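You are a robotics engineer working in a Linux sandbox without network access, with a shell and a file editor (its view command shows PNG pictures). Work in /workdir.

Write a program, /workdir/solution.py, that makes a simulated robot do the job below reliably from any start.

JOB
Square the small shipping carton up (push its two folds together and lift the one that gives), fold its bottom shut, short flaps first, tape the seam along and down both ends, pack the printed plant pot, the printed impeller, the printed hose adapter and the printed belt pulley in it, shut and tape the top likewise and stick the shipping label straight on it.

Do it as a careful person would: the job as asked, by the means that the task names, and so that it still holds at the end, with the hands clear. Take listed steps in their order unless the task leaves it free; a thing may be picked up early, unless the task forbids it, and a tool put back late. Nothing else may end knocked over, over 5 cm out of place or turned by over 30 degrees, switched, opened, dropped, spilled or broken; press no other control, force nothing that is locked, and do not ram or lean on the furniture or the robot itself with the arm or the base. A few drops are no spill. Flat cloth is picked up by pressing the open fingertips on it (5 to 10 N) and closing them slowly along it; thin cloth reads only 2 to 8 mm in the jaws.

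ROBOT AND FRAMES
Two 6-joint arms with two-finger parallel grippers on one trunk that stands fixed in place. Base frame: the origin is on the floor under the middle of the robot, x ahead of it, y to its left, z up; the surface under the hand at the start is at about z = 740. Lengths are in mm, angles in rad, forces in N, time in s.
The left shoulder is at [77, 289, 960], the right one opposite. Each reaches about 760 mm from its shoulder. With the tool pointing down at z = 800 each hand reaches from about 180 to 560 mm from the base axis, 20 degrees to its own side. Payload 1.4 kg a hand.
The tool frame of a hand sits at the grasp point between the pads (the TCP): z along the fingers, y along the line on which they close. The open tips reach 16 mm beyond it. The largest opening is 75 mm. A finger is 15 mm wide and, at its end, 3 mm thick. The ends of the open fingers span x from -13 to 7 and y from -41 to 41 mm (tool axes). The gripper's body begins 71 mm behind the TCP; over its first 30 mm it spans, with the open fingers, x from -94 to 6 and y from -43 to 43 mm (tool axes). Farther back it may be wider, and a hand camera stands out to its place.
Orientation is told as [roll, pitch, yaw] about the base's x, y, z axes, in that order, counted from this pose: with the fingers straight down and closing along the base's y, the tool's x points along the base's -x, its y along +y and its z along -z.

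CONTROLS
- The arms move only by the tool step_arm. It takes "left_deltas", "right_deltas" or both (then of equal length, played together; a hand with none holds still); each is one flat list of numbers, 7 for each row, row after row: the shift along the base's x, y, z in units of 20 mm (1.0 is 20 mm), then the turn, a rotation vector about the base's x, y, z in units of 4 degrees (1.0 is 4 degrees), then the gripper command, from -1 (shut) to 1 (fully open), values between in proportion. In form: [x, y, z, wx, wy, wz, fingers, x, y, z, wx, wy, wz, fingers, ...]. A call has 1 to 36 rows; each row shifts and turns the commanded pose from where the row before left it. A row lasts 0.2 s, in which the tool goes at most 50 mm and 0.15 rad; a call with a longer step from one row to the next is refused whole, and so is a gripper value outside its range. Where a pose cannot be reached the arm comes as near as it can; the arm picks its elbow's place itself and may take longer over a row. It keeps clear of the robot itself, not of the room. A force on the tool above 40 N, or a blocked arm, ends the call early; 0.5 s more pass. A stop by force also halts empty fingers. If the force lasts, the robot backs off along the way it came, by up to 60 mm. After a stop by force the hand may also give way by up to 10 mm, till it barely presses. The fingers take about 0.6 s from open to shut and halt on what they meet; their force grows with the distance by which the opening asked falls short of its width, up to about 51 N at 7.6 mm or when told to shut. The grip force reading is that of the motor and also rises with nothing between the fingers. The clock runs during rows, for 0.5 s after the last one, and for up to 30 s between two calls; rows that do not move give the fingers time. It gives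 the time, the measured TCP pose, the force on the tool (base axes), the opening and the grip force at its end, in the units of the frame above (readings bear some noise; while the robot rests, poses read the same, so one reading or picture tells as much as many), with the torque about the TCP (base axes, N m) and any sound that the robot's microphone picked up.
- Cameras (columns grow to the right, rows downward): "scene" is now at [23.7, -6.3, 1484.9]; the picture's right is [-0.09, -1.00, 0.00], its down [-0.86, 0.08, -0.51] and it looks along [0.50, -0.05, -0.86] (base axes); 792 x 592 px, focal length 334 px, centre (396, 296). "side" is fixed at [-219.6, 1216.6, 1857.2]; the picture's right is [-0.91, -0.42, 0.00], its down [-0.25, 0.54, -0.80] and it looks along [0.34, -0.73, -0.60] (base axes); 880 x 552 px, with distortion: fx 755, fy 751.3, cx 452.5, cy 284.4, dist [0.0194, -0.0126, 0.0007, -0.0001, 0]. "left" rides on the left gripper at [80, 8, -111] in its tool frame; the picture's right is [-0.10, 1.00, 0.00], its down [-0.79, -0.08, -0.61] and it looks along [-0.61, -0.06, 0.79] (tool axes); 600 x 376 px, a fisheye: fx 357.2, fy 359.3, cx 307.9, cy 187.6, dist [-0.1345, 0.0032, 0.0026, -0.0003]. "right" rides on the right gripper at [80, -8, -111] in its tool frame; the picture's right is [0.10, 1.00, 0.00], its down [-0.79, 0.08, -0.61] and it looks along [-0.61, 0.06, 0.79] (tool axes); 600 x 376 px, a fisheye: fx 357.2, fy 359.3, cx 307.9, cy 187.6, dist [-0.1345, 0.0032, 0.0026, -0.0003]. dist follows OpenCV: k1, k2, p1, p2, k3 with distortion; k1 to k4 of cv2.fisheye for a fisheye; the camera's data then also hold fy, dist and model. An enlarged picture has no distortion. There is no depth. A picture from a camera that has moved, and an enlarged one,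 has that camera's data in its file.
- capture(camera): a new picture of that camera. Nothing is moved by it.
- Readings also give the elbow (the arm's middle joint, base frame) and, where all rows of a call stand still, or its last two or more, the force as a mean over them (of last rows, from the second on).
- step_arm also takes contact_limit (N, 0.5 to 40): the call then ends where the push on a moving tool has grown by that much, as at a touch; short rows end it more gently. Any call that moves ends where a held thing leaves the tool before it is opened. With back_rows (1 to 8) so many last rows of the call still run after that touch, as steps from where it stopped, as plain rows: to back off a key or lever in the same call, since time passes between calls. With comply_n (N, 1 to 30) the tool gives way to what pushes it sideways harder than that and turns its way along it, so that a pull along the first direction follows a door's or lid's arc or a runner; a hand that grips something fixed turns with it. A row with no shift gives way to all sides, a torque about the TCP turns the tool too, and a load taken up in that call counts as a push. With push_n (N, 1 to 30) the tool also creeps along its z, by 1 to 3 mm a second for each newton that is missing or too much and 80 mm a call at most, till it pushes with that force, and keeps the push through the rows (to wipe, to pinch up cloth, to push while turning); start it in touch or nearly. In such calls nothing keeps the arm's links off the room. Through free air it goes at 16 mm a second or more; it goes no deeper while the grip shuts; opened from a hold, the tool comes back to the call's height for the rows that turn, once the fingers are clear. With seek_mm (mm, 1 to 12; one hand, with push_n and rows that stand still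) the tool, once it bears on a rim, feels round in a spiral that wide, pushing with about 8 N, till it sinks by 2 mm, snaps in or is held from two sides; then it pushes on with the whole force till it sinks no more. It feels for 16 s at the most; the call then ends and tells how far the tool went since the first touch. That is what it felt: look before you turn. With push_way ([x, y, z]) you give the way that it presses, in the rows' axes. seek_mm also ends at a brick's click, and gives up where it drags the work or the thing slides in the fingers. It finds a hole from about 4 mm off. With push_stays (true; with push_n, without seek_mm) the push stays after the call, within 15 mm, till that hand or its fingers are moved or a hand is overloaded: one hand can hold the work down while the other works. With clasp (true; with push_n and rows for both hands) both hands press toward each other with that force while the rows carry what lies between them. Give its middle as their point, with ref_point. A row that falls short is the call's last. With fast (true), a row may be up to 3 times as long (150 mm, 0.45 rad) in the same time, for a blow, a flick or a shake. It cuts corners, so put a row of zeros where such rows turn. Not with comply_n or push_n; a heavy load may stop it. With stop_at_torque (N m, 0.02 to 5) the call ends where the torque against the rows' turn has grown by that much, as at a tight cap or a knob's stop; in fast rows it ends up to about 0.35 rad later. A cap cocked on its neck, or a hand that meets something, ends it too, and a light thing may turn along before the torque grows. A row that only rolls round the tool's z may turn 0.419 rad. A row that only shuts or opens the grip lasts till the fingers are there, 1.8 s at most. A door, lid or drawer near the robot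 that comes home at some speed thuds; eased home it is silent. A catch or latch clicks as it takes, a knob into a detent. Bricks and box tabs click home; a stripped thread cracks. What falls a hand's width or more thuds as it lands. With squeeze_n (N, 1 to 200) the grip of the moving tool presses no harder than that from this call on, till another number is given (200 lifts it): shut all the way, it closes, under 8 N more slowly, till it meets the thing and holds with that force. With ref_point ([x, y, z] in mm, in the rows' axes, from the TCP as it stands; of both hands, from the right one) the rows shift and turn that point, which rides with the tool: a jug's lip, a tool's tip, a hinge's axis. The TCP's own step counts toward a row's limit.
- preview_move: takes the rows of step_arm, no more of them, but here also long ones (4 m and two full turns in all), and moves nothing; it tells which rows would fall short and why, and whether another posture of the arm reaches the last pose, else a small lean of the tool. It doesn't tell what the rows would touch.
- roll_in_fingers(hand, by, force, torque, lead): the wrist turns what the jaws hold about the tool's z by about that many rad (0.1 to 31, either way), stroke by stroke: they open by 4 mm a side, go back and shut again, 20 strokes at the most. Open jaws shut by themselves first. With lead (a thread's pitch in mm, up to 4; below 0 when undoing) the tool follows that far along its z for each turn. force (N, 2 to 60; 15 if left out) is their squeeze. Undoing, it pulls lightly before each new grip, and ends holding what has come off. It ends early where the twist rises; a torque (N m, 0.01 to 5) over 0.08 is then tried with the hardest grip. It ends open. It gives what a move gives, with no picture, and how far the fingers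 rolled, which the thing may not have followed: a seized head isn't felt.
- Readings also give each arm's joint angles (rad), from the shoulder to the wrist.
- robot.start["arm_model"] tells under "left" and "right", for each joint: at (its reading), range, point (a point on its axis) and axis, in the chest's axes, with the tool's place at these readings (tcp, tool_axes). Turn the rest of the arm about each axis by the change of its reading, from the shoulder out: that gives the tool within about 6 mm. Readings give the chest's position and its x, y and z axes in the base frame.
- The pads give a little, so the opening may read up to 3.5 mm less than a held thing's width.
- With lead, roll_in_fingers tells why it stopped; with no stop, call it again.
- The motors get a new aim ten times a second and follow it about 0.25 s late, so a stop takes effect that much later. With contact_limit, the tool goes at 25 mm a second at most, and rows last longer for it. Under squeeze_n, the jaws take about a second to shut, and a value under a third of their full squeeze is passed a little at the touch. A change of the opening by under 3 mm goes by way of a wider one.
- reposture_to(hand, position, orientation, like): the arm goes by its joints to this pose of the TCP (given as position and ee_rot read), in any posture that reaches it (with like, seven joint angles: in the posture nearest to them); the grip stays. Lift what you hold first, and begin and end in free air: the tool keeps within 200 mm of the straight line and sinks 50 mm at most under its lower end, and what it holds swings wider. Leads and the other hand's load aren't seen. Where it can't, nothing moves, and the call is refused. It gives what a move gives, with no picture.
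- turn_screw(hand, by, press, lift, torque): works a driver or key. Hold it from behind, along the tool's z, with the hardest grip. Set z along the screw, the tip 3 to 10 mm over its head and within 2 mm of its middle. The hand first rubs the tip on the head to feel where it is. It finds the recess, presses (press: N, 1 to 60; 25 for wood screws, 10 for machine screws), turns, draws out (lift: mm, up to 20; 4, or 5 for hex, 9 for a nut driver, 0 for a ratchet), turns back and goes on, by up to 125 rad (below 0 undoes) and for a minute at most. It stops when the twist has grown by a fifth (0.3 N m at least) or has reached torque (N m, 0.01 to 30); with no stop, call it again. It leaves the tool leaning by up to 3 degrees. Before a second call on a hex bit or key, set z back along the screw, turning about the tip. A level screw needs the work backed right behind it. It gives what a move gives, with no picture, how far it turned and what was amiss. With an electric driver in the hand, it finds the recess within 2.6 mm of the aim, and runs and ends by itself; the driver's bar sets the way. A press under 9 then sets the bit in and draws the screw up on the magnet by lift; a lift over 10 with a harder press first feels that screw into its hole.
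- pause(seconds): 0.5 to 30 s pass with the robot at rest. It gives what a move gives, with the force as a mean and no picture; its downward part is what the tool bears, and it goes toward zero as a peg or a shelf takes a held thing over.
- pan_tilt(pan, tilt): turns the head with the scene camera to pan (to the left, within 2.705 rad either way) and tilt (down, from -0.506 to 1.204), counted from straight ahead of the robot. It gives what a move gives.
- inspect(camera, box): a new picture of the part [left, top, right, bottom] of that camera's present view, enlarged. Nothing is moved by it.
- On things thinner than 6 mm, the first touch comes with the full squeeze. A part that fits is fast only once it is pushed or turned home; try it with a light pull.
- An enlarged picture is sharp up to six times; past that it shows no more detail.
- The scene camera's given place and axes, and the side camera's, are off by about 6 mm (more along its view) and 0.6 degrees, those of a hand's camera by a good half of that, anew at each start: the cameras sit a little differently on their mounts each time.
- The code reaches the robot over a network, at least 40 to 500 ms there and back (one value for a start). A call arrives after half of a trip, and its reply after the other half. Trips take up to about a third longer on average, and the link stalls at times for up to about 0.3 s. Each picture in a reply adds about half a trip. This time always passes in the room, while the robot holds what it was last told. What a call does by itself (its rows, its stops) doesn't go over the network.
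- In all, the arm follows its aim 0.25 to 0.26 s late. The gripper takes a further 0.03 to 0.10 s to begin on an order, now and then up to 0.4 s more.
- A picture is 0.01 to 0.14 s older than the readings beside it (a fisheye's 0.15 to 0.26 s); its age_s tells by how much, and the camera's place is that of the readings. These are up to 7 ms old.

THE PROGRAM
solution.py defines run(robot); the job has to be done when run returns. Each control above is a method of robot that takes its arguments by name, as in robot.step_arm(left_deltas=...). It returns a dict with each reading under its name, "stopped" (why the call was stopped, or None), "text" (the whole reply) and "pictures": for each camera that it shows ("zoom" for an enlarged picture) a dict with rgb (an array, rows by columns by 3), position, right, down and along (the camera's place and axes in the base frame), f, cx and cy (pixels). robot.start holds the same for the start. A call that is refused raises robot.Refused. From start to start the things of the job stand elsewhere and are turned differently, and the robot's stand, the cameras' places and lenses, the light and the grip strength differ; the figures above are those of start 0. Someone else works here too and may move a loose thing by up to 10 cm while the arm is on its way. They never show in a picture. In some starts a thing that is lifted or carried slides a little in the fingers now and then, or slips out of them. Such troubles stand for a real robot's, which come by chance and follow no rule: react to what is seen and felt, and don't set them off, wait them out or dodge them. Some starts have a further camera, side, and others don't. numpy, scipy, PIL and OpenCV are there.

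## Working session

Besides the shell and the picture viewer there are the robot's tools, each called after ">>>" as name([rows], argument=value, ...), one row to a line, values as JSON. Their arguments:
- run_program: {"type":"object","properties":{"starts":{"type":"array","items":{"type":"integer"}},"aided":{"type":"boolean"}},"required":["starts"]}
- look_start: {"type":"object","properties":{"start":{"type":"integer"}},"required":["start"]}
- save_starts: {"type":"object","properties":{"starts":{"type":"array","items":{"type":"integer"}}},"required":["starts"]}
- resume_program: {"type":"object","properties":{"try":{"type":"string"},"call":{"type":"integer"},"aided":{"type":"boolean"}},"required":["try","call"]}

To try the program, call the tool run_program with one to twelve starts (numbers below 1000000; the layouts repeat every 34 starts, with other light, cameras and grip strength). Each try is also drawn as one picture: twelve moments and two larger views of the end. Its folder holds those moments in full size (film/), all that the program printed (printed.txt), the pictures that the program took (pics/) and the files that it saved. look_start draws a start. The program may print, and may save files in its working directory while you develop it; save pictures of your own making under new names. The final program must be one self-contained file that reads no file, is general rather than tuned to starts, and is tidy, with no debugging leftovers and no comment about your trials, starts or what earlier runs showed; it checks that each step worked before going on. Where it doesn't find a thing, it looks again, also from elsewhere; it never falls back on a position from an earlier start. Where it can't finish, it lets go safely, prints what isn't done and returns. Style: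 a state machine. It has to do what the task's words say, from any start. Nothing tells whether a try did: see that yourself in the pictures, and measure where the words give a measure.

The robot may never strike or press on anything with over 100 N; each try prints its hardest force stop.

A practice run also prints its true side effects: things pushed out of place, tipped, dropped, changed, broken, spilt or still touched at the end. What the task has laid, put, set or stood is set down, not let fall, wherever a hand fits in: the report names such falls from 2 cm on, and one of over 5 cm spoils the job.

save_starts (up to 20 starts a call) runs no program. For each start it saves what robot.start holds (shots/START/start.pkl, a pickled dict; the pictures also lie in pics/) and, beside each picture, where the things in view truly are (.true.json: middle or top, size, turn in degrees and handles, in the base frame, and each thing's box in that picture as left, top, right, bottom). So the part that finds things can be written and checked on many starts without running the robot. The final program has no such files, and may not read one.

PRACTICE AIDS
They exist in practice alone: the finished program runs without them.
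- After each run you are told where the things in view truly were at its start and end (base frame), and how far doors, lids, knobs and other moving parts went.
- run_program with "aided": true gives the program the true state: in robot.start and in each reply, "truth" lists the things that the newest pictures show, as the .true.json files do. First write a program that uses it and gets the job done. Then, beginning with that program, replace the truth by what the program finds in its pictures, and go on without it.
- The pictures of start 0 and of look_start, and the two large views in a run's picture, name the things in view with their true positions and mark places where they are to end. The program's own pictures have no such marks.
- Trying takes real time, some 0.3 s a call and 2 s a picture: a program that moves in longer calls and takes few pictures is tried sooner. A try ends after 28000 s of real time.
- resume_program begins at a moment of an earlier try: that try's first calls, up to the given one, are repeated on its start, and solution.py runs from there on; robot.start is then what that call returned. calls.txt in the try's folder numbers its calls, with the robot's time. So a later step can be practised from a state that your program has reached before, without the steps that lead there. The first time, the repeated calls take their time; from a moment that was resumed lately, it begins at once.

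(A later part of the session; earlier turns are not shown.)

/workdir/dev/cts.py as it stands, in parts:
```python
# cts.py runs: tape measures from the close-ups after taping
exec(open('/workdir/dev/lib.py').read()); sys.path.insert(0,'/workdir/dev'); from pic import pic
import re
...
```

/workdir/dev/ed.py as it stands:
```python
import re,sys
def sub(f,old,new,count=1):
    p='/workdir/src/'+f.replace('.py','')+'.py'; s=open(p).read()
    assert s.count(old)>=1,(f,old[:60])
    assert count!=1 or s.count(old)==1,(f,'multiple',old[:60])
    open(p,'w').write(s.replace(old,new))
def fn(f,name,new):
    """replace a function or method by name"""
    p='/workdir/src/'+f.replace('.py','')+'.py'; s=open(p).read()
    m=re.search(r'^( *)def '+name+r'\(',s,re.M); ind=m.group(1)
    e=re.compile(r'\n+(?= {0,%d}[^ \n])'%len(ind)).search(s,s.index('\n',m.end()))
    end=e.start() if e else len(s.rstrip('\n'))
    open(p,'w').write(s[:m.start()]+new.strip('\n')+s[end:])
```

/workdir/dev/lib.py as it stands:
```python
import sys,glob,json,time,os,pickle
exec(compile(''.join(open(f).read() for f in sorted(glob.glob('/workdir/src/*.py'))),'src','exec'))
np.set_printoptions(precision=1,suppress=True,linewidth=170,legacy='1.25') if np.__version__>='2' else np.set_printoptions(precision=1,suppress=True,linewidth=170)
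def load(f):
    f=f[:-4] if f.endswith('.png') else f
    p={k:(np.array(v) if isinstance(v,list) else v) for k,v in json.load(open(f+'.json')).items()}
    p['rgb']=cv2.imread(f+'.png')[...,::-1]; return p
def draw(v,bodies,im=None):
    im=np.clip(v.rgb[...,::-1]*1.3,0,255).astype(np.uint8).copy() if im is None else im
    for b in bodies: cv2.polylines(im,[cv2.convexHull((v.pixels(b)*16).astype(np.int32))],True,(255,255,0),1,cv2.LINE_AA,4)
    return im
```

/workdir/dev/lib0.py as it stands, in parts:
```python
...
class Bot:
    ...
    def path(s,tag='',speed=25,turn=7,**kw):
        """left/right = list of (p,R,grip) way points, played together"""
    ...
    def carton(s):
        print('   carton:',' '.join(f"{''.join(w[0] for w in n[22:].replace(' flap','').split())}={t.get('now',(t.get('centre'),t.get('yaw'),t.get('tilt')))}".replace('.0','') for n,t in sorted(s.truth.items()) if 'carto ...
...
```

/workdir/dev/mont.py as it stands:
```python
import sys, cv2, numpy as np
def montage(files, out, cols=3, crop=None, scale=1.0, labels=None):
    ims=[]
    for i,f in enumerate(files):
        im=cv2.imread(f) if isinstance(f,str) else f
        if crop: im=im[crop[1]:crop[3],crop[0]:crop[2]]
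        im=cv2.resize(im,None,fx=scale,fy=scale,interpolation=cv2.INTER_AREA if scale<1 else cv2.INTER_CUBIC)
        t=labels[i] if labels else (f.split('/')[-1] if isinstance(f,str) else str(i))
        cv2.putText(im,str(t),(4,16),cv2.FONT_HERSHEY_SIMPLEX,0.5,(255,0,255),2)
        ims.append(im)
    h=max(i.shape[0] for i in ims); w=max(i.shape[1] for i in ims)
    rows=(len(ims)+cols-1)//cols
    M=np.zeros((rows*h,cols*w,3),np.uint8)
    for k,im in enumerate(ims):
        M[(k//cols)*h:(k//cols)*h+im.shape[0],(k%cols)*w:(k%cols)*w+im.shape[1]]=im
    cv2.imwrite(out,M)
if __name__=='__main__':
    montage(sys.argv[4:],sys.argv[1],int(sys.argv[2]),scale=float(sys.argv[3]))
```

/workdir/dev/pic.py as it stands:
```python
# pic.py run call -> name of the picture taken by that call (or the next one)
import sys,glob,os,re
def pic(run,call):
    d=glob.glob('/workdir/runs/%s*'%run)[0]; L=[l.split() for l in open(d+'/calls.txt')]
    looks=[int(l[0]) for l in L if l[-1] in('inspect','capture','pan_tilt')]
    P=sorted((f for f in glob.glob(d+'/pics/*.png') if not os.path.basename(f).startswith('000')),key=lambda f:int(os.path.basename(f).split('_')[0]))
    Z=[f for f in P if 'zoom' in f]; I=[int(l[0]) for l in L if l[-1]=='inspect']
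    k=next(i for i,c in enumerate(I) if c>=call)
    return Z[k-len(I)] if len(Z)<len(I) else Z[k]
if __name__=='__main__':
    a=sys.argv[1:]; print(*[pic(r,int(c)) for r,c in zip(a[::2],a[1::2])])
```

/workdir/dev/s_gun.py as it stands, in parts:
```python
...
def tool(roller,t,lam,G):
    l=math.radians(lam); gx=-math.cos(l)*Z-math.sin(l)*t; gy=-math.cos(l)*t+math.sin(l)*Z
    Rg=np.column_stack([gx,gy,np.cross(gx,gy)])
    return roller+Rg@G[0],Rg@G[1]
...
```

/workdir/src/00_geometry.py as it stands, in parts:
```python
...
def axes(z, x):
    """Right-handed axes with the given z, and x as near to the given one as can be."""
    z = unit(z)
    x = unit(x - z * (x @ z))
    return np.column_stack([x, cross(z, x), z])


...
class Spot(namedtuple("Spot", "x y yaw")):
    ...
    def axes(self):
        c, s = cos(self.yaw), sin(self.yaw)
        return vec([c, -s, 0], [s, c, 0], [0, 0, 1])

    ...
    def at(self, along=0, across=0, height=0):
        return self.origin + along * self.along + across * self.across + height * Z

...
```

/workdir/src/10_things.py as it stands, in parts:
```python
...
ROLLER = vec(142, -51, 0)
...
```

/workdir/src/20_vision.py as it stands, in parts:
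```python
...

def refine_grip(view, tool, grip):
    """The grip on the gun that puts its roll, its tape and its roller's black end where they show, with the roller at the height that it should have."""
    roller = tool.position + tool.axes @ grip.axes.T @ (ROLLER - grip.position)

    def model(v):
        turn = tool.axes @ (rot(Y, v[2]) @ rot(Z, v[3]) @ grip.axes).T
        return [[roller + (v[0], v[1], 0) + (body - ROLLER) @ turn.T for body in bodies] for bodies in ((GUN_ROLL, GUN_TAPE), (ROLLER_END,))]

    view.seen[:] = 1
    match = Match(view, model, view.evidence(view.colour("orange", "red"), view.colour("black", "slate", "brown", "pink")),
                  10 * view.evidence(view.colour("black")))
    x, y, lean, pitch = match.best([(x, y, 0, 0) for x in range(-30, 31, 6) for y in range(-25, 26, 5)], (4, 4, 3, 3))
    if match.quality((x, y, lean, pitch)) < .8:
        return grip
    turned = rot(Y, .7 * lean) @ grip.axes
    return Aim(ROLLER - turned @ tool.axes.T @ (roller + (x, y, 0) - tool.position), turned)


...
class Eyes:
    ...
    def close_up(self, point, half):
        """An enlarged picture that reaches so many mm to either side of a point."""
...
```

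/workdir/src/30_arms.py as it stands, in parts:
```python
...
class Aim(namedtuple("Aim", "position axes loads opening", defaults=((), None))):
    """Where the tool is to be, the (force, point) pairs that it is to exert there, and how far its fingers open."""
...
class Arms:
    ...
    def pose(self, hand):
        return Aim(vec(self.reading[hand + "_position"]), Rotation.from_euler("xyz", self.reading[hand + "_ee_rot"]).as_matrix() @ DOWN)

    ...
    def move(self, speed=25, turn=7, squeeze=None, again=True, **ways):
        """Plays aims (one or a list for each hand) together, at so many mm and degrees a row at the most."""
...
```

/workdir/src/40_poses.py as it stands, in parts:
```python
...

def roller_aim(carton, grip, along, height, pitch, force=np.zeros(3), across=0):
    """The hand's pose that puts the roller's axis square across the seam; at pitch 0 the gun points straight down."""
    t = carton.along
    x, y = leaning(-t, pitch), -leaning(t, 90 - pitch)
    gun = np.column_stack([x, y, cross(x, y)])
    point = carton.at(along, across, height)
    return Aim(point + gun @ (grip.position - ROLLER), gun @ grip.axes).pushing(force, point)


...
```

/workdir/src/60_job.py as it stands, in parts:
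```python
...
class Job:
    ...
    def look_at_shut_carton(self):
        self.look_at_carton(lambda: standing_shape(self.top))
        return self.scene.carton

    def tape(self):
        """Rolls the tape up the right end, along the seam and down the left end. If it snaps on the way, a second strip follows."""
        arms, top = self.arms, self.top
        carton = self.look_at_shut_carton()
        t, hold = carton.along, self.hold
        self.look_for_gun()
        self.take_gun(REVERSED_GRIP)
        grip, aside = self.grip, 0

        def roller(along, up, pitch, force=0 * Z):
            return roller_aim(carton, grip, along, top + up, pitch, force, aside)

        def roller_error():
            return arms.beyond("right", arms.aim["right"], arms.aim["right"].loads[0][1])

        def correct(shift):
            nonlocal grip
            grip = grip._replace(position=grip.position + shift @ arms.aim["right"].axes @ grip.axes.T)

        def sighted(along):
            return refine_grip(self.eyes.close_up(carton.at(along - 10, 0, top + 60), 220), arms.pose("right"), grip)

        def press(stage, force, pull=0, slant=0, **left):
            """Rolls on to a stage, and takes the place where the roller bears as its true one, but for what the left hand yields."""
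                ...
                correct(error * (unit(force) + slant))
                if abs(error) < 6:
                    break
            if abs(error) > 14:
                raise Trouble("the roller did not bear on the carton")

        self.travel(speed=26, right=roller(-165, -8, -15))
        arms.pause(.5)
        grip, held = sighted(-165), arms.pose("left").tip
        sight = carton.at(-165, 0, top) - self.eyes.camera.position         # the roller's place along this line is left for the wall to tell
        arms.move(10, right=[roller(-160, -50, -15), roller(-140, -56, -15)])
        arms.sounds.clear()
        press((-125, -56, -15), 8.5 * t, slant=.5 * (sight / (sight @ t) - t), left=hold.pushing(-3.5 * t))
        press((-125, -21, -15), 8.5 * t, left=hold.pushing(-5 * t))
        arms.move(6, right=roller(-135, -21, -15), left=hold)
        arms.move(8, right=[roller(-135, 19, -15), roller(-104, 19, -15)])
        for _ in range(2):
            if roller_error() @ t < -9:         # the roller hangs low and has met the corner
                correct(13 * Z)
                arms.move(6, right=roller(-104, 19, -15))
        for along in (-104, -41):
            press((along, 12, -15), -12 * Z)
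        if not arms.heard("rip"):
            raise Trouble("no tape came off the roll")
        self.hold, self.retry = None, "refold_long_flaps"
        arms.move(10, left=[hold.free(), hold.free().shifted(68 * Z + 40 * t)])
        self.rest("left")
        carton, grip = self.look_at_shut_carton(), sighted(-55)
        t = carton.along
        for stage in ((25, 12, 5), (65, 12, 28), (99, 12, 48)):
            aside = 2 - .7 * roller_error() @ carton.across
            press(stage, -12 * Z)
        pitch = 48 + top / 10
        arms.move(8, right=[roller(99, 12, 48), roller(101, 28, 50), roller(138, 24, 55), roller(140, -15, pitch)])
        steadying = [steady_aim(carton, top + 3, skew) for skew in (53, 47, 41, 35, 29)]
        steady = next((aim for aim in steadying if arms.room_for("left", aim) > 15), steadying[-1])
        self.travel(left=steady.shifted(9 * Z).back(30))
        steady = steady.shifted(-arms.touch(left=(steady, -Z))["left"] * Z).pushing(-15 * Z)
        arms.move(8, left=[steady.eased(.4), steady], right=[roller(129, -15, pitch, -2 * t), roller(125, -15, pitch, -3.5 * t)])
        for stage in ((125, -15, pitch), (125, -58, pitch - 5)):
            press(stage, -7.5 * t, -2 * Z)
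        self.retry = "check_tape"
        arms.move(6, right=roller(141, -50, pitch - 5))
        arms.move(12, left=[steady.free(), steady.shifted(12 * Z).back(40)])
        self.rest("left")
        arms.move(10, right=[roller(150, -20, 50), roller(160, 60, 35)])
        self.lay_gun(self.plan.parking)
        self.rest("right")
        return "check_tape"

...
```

View /workdir/view/a.png

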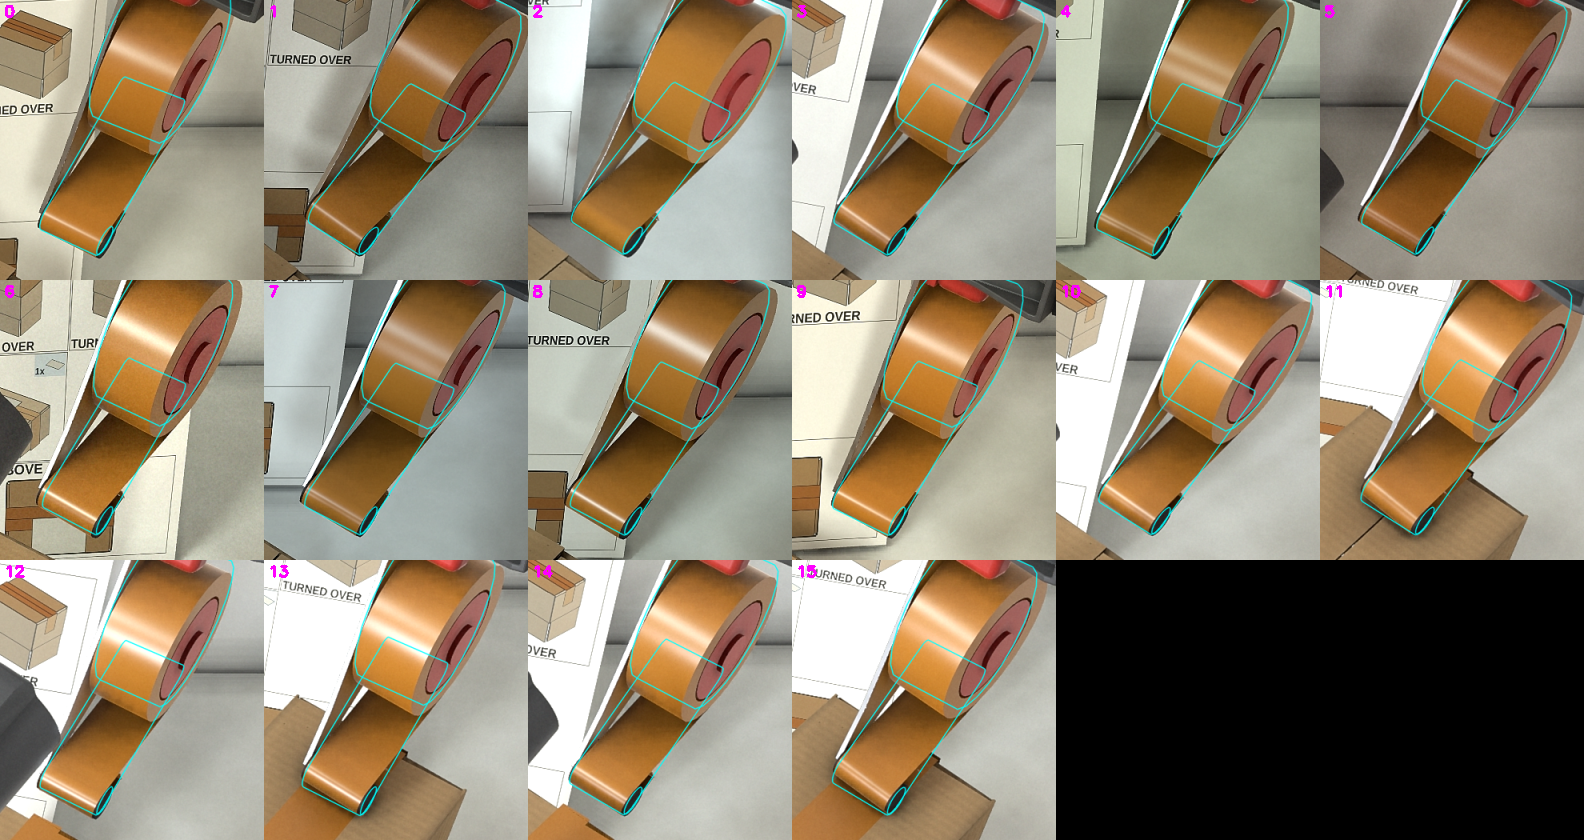

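```bash
cd /workdir; cat > /tmp/e.py <<'E'
import sys; sys.path.insert(0,'/workdir/dev')
from ed import *
sub('20_vision','''def refine_grip(view, tool, grip):
    """The grip on the gun that puts its roll, its tape and its roller's black end where they show, with the roller at the height that it should have."""
    roller = tool.position + tool.axes @ grip.axes.T @ (ROLLER - grip.position)
''','''def roller_place(tool, grip):
    return tool.position + tool.axes @ grip.axes.T @ (ROLLER - grip.position)


def refine_grip(view, tool, grip):
    """The grip on the gun that puts its roll, its tape and its roller's black end where they show, but keeps the roller's height."""
    roller = roller_place(tool, grip)
''')
sub('60_job','''        grip, aside = self.grip, 0
''','''        grip = self.grip
''')
sub('60_job','''pitch, force, aside)''','''pitch, force)''')
sub('40_poses','''force=np.zeros(3), across=0):''','''force=np.zeros(3)):''')
sub('40_poses','''    point = carton.at(along, across, height)
    return Aim(point + gun''','''    point = carton.at(along, 0, height)
    return Aim(point + gun''')
sub('60_job','''            return refine_grip(self.eyes.close_up(carton.at(along - 10, 0, top + 60), 220), arms.pose("right"), grip)''',
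'''            return refine_grip(self.eyes.close_up(carton.at(along, 0, top + 60), 220), arms.pose("right"), grip)''')
sub('60_job','''sighted(-165), arms''','''sighted(-175), arms''')
sub('60_job','''roller(-104, 19, -15)''','''roller(-109, 19, -15)''',0)
sub('60_job','''for along in (-104, -41):''','''for along in (-109, -41):''')
sub('60_job','''        carton, grip = self.look_at_shut_carton(), sighted(-55)
        t = carton.along
        for stage in ((25, 12, 5), (65, 12, 28), (99, 12, 48)):
            aside = 2 - .7 * roller_error() @ carton.across
            press(stage, -12 * Z)
        pitch = 48 + top / 10
        arms.move(8, right=[roller(99, 12, 48), roller(101, 28, 50), roller(138, 24, 55), roller(140, -15, pitch)])
''','''        carton = self.look_at_shut_carton()
        t, pitch = carton.along, 48 + top / 10
        for stage in ((25, 12, 5), (62, 12, 28), (94, 12, 48)):
            press(stage, -12 * Z)
        end = 94 + np.clip((carton.at(105) - roller_place(arms.pose("right"), sighted(130))) @ t, 0, 32)       # the roller trails under its load
        arms.move(6, right=roller(end, 12, 48, -12 * Z))
        arms.move(8, right=[roller(105, 12, 48), roller(107, 28, 50), roller(138, 24, 55), roller(140, -10, pitch)])
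''')
sub('60_job','''right=[roller(129, -15, pitch, -2 * t), roller(125, -15, pitch, -3.5 * t)])
        for stage in ((125, -15, pitch), (125, -58, pitch - 5)):''','''right=[roller(129, -10, pitch, -2 * t), roller(125, -10, pitch, -3.5 * t)])
        for stage in ((125, -10, pitch), (125, -55, pitch - 5)):''')
sub('60_job','''right=roller(141, -50, pitch - 5))''','''right=roller(141, -47, pitch - 5))''')
E
python3 /tmp/e.py; sed -i 's/^_MOST=4/_MOST=3/' dev/harness.py; ./mk turn_over '_MOST=1'
```

```text
11:14:54
```

>>> resume_program(try="109_start16", call=187, aided=true)

```text
start 16: the program ran to its end; ended at 504 s after 66 calls; force stops 0; side effects: none; picture: runs/115_start16/film.png
truly, at the start (base frame, mm): small shipping carton middle [515.0, 75.0, 742.0], turned -101.0 degrees; printed plant pot middle [428.0, 347.0, 764.0], turned -81.0 degrees; small shipping carton inside top [472.0, 84.0, 818.0], turned -101.0 degrees; printed impeller middle [437.0, 246.0, 753.0], turned 29.0 degrees; printed hose adapter middle [360.0, -237.0, 759.0], turned -86.0 degrees; printed belt pulley middle [372.0, -363.0, 751.0], turned -109.0 degrees; shipping label middle [573.0, 331.0, 815.0], turned -36.0 degrees; small shipping carton back bottom flap middle [400.0, -55.0, 751.0], turned to 0.0 degrees (shut 90.0, open 0.0); small shipping carton right bottom flap middle [397.0, -91.0, 744.0], turned to -0.0 degrees (shut 90.0, open 0.0); cooling duct middle [405.0, 532.0, 750.0], turned -90.0 degrees; steel thumb nut middle [400.0, 650.0, 749.0], turned -90.0 degrees; small shipping carton back wall middle [487.0, -72.0, 751.0], turned to 178.0 degrees (shut 90.0, open 0.0); silicone heater cover middle [490.0, 520.0, 751.0],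 turned -90.0 degrees; small shipping carton front bottom flap middle [428.0, 92.0, 742.0], turned to 0.0 degrees (shut 90.0, open 0.0); small shipping carton left bottom flap middle [438.0, 126.0, 748.0], turned to 0.0 degrees (shut 90.0, open 0.0); small shipping carton back top flap middle [574.0, -89.0, 751.0], turned to 0.0 degrees (shut 90.0, open 0.0)
truly, at the end (base frame, mm): small shipping carton middle [403.0, -142.0, 866.0], turned -38.0 degrees; printed plant pot middle [428.0, 347.0, 764.0], turned -81.0 degrees; small shipping carton inside top [450.0, -81.0, 911.0], turned -38.0 degrees; printed impeller middle [366.0, 308.0, 753.0], turned 129.0 degrees; printed hose adapter middle [415.0, -328.0, 759.0], turned -135.0 degrees; printed belt pulley middle [500.0, -466.0, 751.0], turned -105.0 degrees; shipping label middle [573.0, 331.0, 815.0], turned -36.0 degrees; small shipping carton front bottom flap middle [427.0, -112.0, 917.0], turned to 90.5 degrees (shut 90.0, open 0.0); small shipping carton right bottom flap middle [513.0, -128.0, 904.0], turned to 104.0 degrees (shut 90.0, open 0.0); small shipping carton back bottom flap middle [479.0, -55.0, 917.0], turned to 90.6 degrees (shut 90.0, open 0.0); small shipping carton left bottom flap middle [394.0, -39.0, 907.0], turned to 99.9 degrees (shut 90.0, open 0.0); small shipping carton right wall middle [541.0, -152.0, 866.0], turned to 87.4 degrees (shut 90.0, open 0.0)
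truly, parts that move: small shipping carton back bottom flap turns from 90 (shut) to 0 (open) degrees: 0 at the start, 0 to 90.7 on the way, 90.6 at the end; small shipping carton right bottom flap turns from 90 (shut) to 0 (open) degrees: -0 at the start, -0 to 104.2 on the way, 104 at the end; small shipping carton back wall turns from 90 (shut) to 0 (open) degrees: 178 at the start, 92.5 to 178 on the way, 92.6 at the end; small shipping carton front bottom flap turns from 90 (shut) to 0 (open) degrees: 0 at the start, 0 to 90.6 on the way, 90.5 at the end; small shipping carton left bottom flap turns from 90 (shut) to 0 (open) degrees: 0 at the start, 0 to 99.9 on the way, 99.9 at the end; small shipping carton back top flap turns from 90 (shut) to 0 (open) degrees: 0 at the start, 0 to 1.9 on the way, 0.6 at the end; small shipping carton left wall turns from 90 (shut) to 0 (open) degrees: 87.5 at the start, 87.4 to 87.5 on the way, 87.4 at the end; small shipping carton left top flap turns from 90 (shut) to 0 (open) degrees: 0.3 at the start, 0.3 to 0.3 on the way, 0.3 at the end
```

>>> resume_program(try="109_start15", call=187, aided=true)

```text
start 15: the program ran to its end; ended at 523 s after 60 calls; force stops 0; side effects: none; picture: runs/116_start15/film.png
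truly, at the start (base frame, mm): small shipping carton middle [480.0, 85.0, 742.0], turned -90.0 degrees; printed plant pot middle [341.0, 229.0, 764.0], turned 101.0 degrees; small shipping carton inside top [435.0, 85.0, 818.0], turned -90.0 degrees; printed impeller middle [431.0, 282.0, 753.0], turned -127.0 degrees; printed hose adapter middle [349.0, -258.0, 759.0], turned -133.0 degrees; printed belt pulley middle [324.0, -354.0, 751.0], turned 83.0 degrees; shipping label middle [592.0, 307.0, 815.0], turned -45.0 degrees; small shipping carton back bottom flap middle [391.0, -65.0, 751.0], turned to 0.0 degrees (shut 90.0, open 0.0); small shipping carton left bottom flap middle [395.0, 120.0, 748.0], turned to 0.0 degrees (shut 90.0, open 0.0); small shipping carton front bottom flap middle [391.0, 85.0, 742.0], turned to 0.0 degrees (shut 90.0, open 0.0); small shipping carton back wall middle [480.0, -65.0, 751.0], turned to 178.0 degrees (shut 90.0, open 0.0); small shipping carton left wall middle [480.0, 120.0, 748.0], turned to 2.0 degrees (shut 90.0, open 0.0); small shipping carton left top flap middle [565.0, 120.0, 748.0], turned to 0.0 degrees (shut 90.0, open 0.0); small shipping carton back top flap middle [569.0, -65.0, 751.0], turned to 0.0 degrees (shut 90.0, open 0.0); label feeder middle [611.0, 326.0, 777.0], turned -45.0 degrees; small shipping carton front top flap middle [569.0, 85.0, 742.0], turned to 0.0 degrees (shut 90.0, open 0.0)
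truly, at the end (base frame, mm): small shipping carton middle [416.0, -139.0, 866.0], turned -41.0 degrees; printed plant pot middle [333.0, 335.0, 764.0], turned 122.0 degrees; small shipping carton inside top [466.0, -81.0, 911.0], turned -41.0 degrees; printed impeller middle [416.0, 336.0, 753.0], turned -117.0 degrees; printed hose adapter middle [400.0, -330.0, 759.0], turned -147.0 degrees; printed belt pulley middle [324.0, -354.0, 751.0], turned 83.0 degrees; shipping label middle [592.0, 307.0, 815.0], turned -45.0 degrees; small shipping carton front bottom flap middle [441.0, -110.0, 917.0], turned to 90.5 degrees (shut 90.0, open 0.0); small shipping carton right bottom flap middle [526.0, -131.0, 904.0], turned to 103.8 degrees (shut 90.0, open 0.0); small shipping carton back bottom flap middle [496.0, -56.0, 917.0], turned to 90.7 degrees (shut 90.0, open 0.0); small shipping carton left bottom flap middle [411.0, -36.0, 905.0], turned to 102.8 degrees (shut 90.0, open 0.0); small shipping carton right wall middle [553.0, -157.0, 866.0], turned to 87.5 degrees (shut 90.0, open 0.0); small shipping carton left wall middle [384.0, -10.0, 866.0], turned to 87.5 degrees (shut 90.0, open 0.0)
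truly, parts that move: small shipping carton back bottom flap turns from 90 (shut) to 0 (open) degrees: 0 at the start, -2.1 to 90.7 on the way, 90.7 at the end; small shipping carton left bottom flap turns from 90 (shut) to 0 (open) degrees: 0 at the start, 0 to 169.7 on the way, 102.8 at the end; small shipping carton front bottom flap turns from 90 (shut) to 0 (open) degrees: 0 at the start, -0.1 to 90.7 on the way, 90.5 at the end; small shipping carton back wall turns from 90 (shut) to 0 (open) degrees: 178 at the start, 45 to 178 on the way, 92.5 at the end; small shipping carton left wall turns from 90 (shut) to 0 (open) degrees: 2 at the start, 2 to 135 on the way, 87.5 at the end; small shipping carton left top flap turns from 90 (shut) to 0 (open) degrees: 0 at the start, 0 to 0.4 on the way, 0.3 at the end; small shipping carton back top flap turns from 90 (shut) to 0 (open) degrees: 0 at the start, -2 to 7.1 on the way, 0.4 at the end; small shipping carton front top flap turns from 90 (shut) to 0 (open) degrees: 0 at the start, -0.5 to 6.2 on the way, 0.6 at the end
```

```bash
cd /workdir; python3 dev/tp.py 115 116; python3 dev/cts.py 115 116; grep -h "fit_carton\|taped\|##" runs/11[56]*/log.txt | cut -c1-100
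```

```text
115_start16 call 187 443 -79 137 lean [0.  0.9 0. ] roller [1.6 9.9 0. ] lean [0.  0.5 0. ] roller [ -8.2 -10.7  -0. ] 
   (-4,-2,1) pL2(17,-7,3) pL3(2,-3,0) ~ pL4(0,-4,-4) ~ L5(-3,0,4) (-4,-1,1) ~ p(-4,-6,-6) p(-4,-4,-1) ~ p(-20,2,2) L0 ~ p(-12,4,8) ~ p(-8,0,0) ~ p(-7,0,3) ~ p(-9,-5,-2) (-11,-8,-1) (0,1,1) SNAP L1(0,-3,2) p(-6,-8,-5) ~ p(-5,-8,-7) ~ p(0,-1,6) (0,0,1) L0 SNAP (1,1,0) -> check_tap
116_start15 call 187 454 -78 133 lean [0.  2.4 0. ] roller [-11.1   4.2  -0. ] lean [0.  2.4 0. ] roller [ 1.8 -3.3  0. ] 
   (-4,5,1) ~ pL0(12,0,7) pL1(0,3,1) ~ pL5(2,0,-2) ~ L4(-6,3,7) (-5,1,4) ~ p(-3,-7,-13) p(-5,-5,-1) ~ p(-18,3,4) L0 ~ p(-6,7,12) p(-2,0,0) ~ p(-4,0,6) p(-2,-1,0) ~ p(-4,-5,-1) ~ (-4,-5,0) (1,1,7) L4(-5,-4,7) ~ p(-7,-6,4) p(-11,-9,1) ~ p(-4,-4,11) (0,0,4) L0 SNAP (2,3,4) -> check_tap
115_start16 245 seam 0.88 end 1.00 -1 -1 0 0 0 1 - | down 3 65
116_start15 245 seam 1.00 end 1.00 0 0 0 0 0 1 1 | down 6 70
   > fit_carton #188 443,-79,137 [] q0.96 | C 387,-135,866 y-43.0 t90 in 439,-79,911 bb=90 bt=1 bw=9
   > fit_carton #221 444,-82,137 [] q0.96 | C 386,-135,866 y-43.0 t90 in 439,-79,911 bb=90 bw=92 fb=
   > fit_carton #246 454,-84,142 [] q0.96 | C 403,-142,866 y-38.0 t90 in 450,-81,911 bb=90 fb=90 lb=
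   > taped_share #247 0.90
##  check_tape: the tape does not cover the seam
   > fit_carton #188 454,-78,133 [] q0.96 | C 391,-133,866 y-47.0 t90 in 447,-81,911 bb=90 bt=-2 bw=
   > fit_carton #219 453,-81,134 [] q0.95 | C 393,-132,866 y-47.0 t90 in 449,-79,911 bb=90 bt=0 bw=9
   > fit_carton #246 470,-84,139 [] q0.97 | C 416,-139,866 y-41.0 t90 in 466,-81,911 bb=90 fb=90 lb=
   > taped_share #247 1.00
   > taped_share #247 1.00
```

```bash
cd /workdir; F=""; for r in 115_start16 116_start15; do c=$(grep refine_grip runs/$r/log.txt | tail -1 | sed 's/.*#\([0-9]*\).*/\1/'); F="$F $(python3 dev/pic.py $r $c)"; done; python3 dev/mont.py view/a.png 2 0.9 $F; cat > /tmp/e.py <<'E'
import sys; sys.path.insert(0,'/workdir/dev')
from ed import *
sub('40_poses','''force=np.zeros(3)):''','''force=np.zeros(3), across=0):''')
sub('40_poses','''    point = carton.at(along, 0, height)
    return Aim(point + gun''','''    point = carton.at(along, across, height)
    return Aim(point + gun''')
sub('60_job','''        grip = self.grip
''','''        grip, aside = self.grip, 0
''')
sub('60_job','''top + up, pitch, force)''','''top + up, pitch, force, aside)''')
sub('60_job','''        for stage in ((25, 12, 5), (62, 12, 28), (94, 12, 48)):
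            press(stage, -12 * Z)
        end = 94 + np.clip((carton.at(105) - roller_place(arms.pose("right"), sighted(130))) @ t, 0, 32)       # the roller trails under its load
        arms.move(6, right=roller(end, 12, 48, -12 * Z))
''','''        for stages in ([(25, 12, 5)], [(60, 12, 28), (86, 12, 48)]):            # the roller trails and strays under its load
            for stage in stages:
                press(stage, -12 * Z)
            short = carton.at(105, 3) - roller_place(arms.pose("right"), sighted(stage[0] + 20))
            aside += np.clip(short @ carton.across, -14, 14)
        arms.move(6, right=roller(86 + np.clip(short @ t, 10, 40), 12, 48, -12 * Z))
        aside /= 2
''')
E
python3 /tmp/e.py; ./mk turn_over '_MOST=1'
```

```text
11:34:29
```

View /workdir/view/a.png

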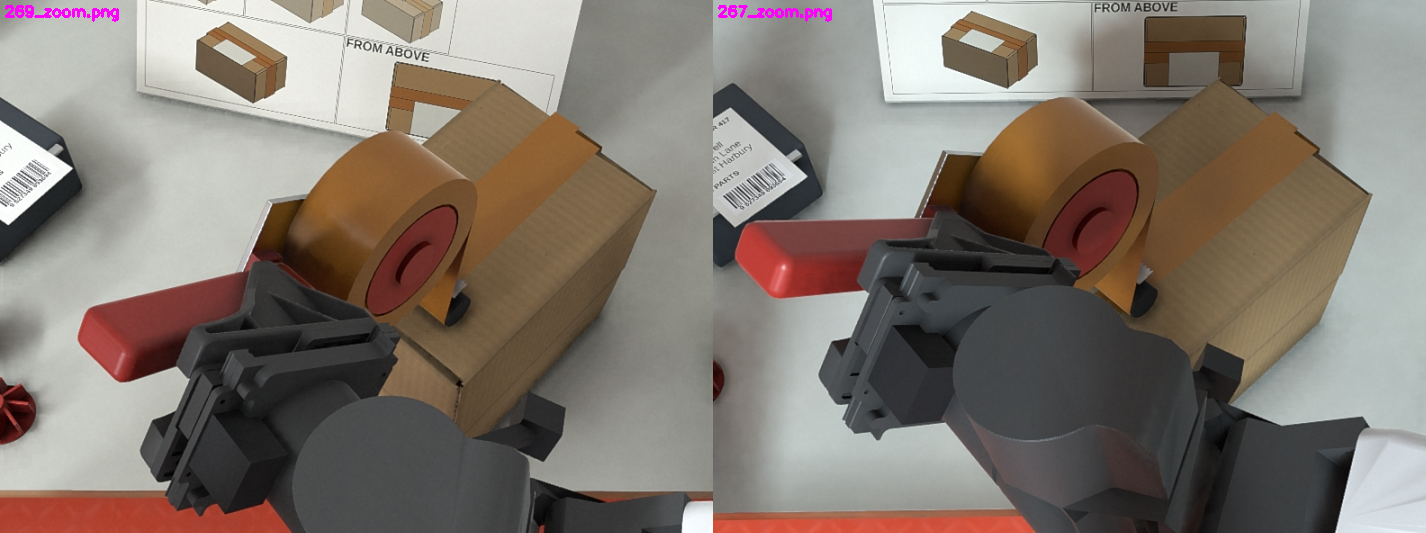

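>>> resume_program(try="109_start16", call=187, aided=true)

```text
start 16: the program ran to its end; ended at 493 s after 60 calls; force stops 0; side effects: none; picture: runs/117_start16/film.png
truly, at the start (base frame, mm): small shipping carton middle [515.0, 75.0, 742.0], turned -101.0 degrees; printed plant pot middle [428.0, 347.0, 764.0], turned -81.0 degrees; small shipping carton inside top [472.0, 84.0, 818.0], turned -101.0 degrees; printed impeller middle [437.0, 246.0, 753.0], turned 29.0 degrees; printed hose adapter middle [360.0, -237.0, 759.0], turned -86.0 degrees; printed belt pulley middle [372.0, -363.0, 751.0], turned -109.0 degrees; shipping label middle [573.0, 331.0, 815.0], turned -36.0 degrees; small shipping carton back bottom flap middle [400.0, -55.0, 751.0], turned to 0.0 degrees (shut 90.0, open 0.0); small shipping carton right bottom flap middle [397.0, -91.0, 744.0], turned to -0.0 degrees (shut 90.0, open 0.0); cooling duct middle [405.0, 532.0, 750.0], turned -90.0 degrees; steel thumb nut middle [400.0, 650.0, 749.0], turned -90.0 degrees; small shipping carton back wall middle [487.0, -72.0, 751.0], turned to 178.0 degrees (shut 90.0, open 0.0); silicone heater cover middle [490.0, 520.0, 751.0], turned -90.0 degrees; small shipping carton front bottom flap middle [428.0, 92.0, 742.0], turned to 0.0 degrees (shut 90.0, open 0.0); small shipping carton left bottom flap middle [438.0, 126.0, 748.0], turned to 0.0 degrees (shut 90.0, open 0.0); small shipping carton back top flap middle [574.0, -89.0, 751.0], turned to 0.0 degrees (shut 90.0, open 0.0)
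truly, at the end (base frame, mm): small shipping carton middle [402.0, -142.0, 866.0], turned -39.0 degrees; printed plant pot middle [428.0, 347.0, 764.0], turned -81.0 degrees; small shipping carton inside top [451.0, -82.0, 911.0], turned -39.0 degrees; printed impeller middle [366.0, 308.0, 753.0], turned 129.0 degrees; printed hose adapter middle [415.0, -328.0, 759.0], turned -135.0 degrees; printed belt pulley middle [500.0, -466.0, 751.0], turned -105.0 degrees; shipping label middle [573.0, 331.0, 815.0], turned -36.0 degrees; small shipping carton front bottom flap middle [426.0, -112.0, 917.0], turned to 90.5 degrees (shut 90.0, open 0.0); small shipping carton right bottom flap middle [512.0, -130.0, 904.0], turned to 104.1 degrees (shut 90.0, open 0.0); small shipping carton back bottom flap middle [480.0, -56.0, 917.0], turned to 90.7 degrees (shut 90.0, open 0.0); small shipping carton left bottom flap middle [395.0, -38.0, 907.0], turned to 99.9 degrees (shut 90.0, open 0.0); small shipping carton right wall middle [540.0, -155.0, 866.0], turned to 87.4 degrees (shut 90.0, open 0.0)
truly, parts that move: small shipping carton back bottom flap turns from 90 (shut) to 0 (open) degrees: 0 at the start, 0 to 90.7 on the way, 90.7 at the end; small shipping carton right bottom flap turns from 90 (shut) to 0 (open) degrees: -0 at the start, -0 to 104.2 on the way, 104.1 at the end; small shipping carton back wall turns from 90 (shut) to 0 (open) degrees: 178 at the start, 92.5 to 178 on the way, 92.6 at the end; small shipping carton front bottom flap turns from 90 (shut) to 0 (open) degrees: 0 at the start, 0 to 90.6 on the way, 90.5 at the end; small shipping carton left bottom flap turns from 90 (shut) to 0 (open) degrees: 0 at the start, 0 to 99.9 on the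 way, 99.9 at the end; small shipping carton back top flap turns from 90 (shut) to 0 (open) degrees: 0 at the start, 0 to 1.9 on the way, 1.2 at the end; small shipping carton left wall turns from 90 (shut) to 0 (open) degrees: 87.5 at the start, 87.4 to 87.5 on the way, 87.4 at the end; small shipping carton left top flap turns from 90 (shut) to 0 (open) degrees: 0.3 at the start, 0.3 to 0.3 on the way, 0.3 at the end
```

```bash
cd /workdir; python3 dev/tp.py 117; python3 dev/cts.py 117; grep -h "fit_carton\|taped\|##" runs/117*/log.txt | cut -c1-100
```

```text
117_start16 call 187 443 -79 137 lean [0.  0.1 0. ] roller [ 0.6 11.5 -0. ] lean [0.  4.1 0. ] roller [-15.2   0.   -0. ] lean [0.  0.6 0. ] roller [ -7.7 -11.3  -0. ] 
   (-2,-1,2) pL3(18,-7,6) pL3(2,-2,1) ~ pL4(0,-4,-2) ~ L5(-3,-2,8) (-1,-2,4) ~ p(-1,-9,-6) p(-1,-8,-1) ~ p(-14,-1,2) L0 ~ p(-8,0,8) p(-4,-5,0) ~ p(-6,-8,3) ~ p(-4,-10,-2) ~ (-13,-16,0) ~ (2,-2,7) L2(-1,-7,7) ~ p(-8,-11,2) p(-4,-10,0) ~ p(0,-6,9) (2,-1,6) L0 SNAP (4,-1,7) -> check_tap
117_start16 245 seam 1.00 end 1.00 -1 0 0 0 0 0 1 | down 3 65
   > fit_carton #188 443,-79,137 [] q0.96 | C 387,-135,866 y-43.0 t90 in 439,-79,911 bb=90 bt=1 bw=9
   > fit_carton #220 443,-82,137 [] q0.95 | C 386,-135,866 y-43.0 t90 in 439,-79,911 bb=90 bw=92 fb=
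   > fit_carton #246 454,-85,141 [] q0.96 | C 402,-142,866 y-39.0 t90 in 451,-82,911 bb=90 fb=90 lb=
   > taped_share #247 1.00
   > taped_share #247 1.00
```

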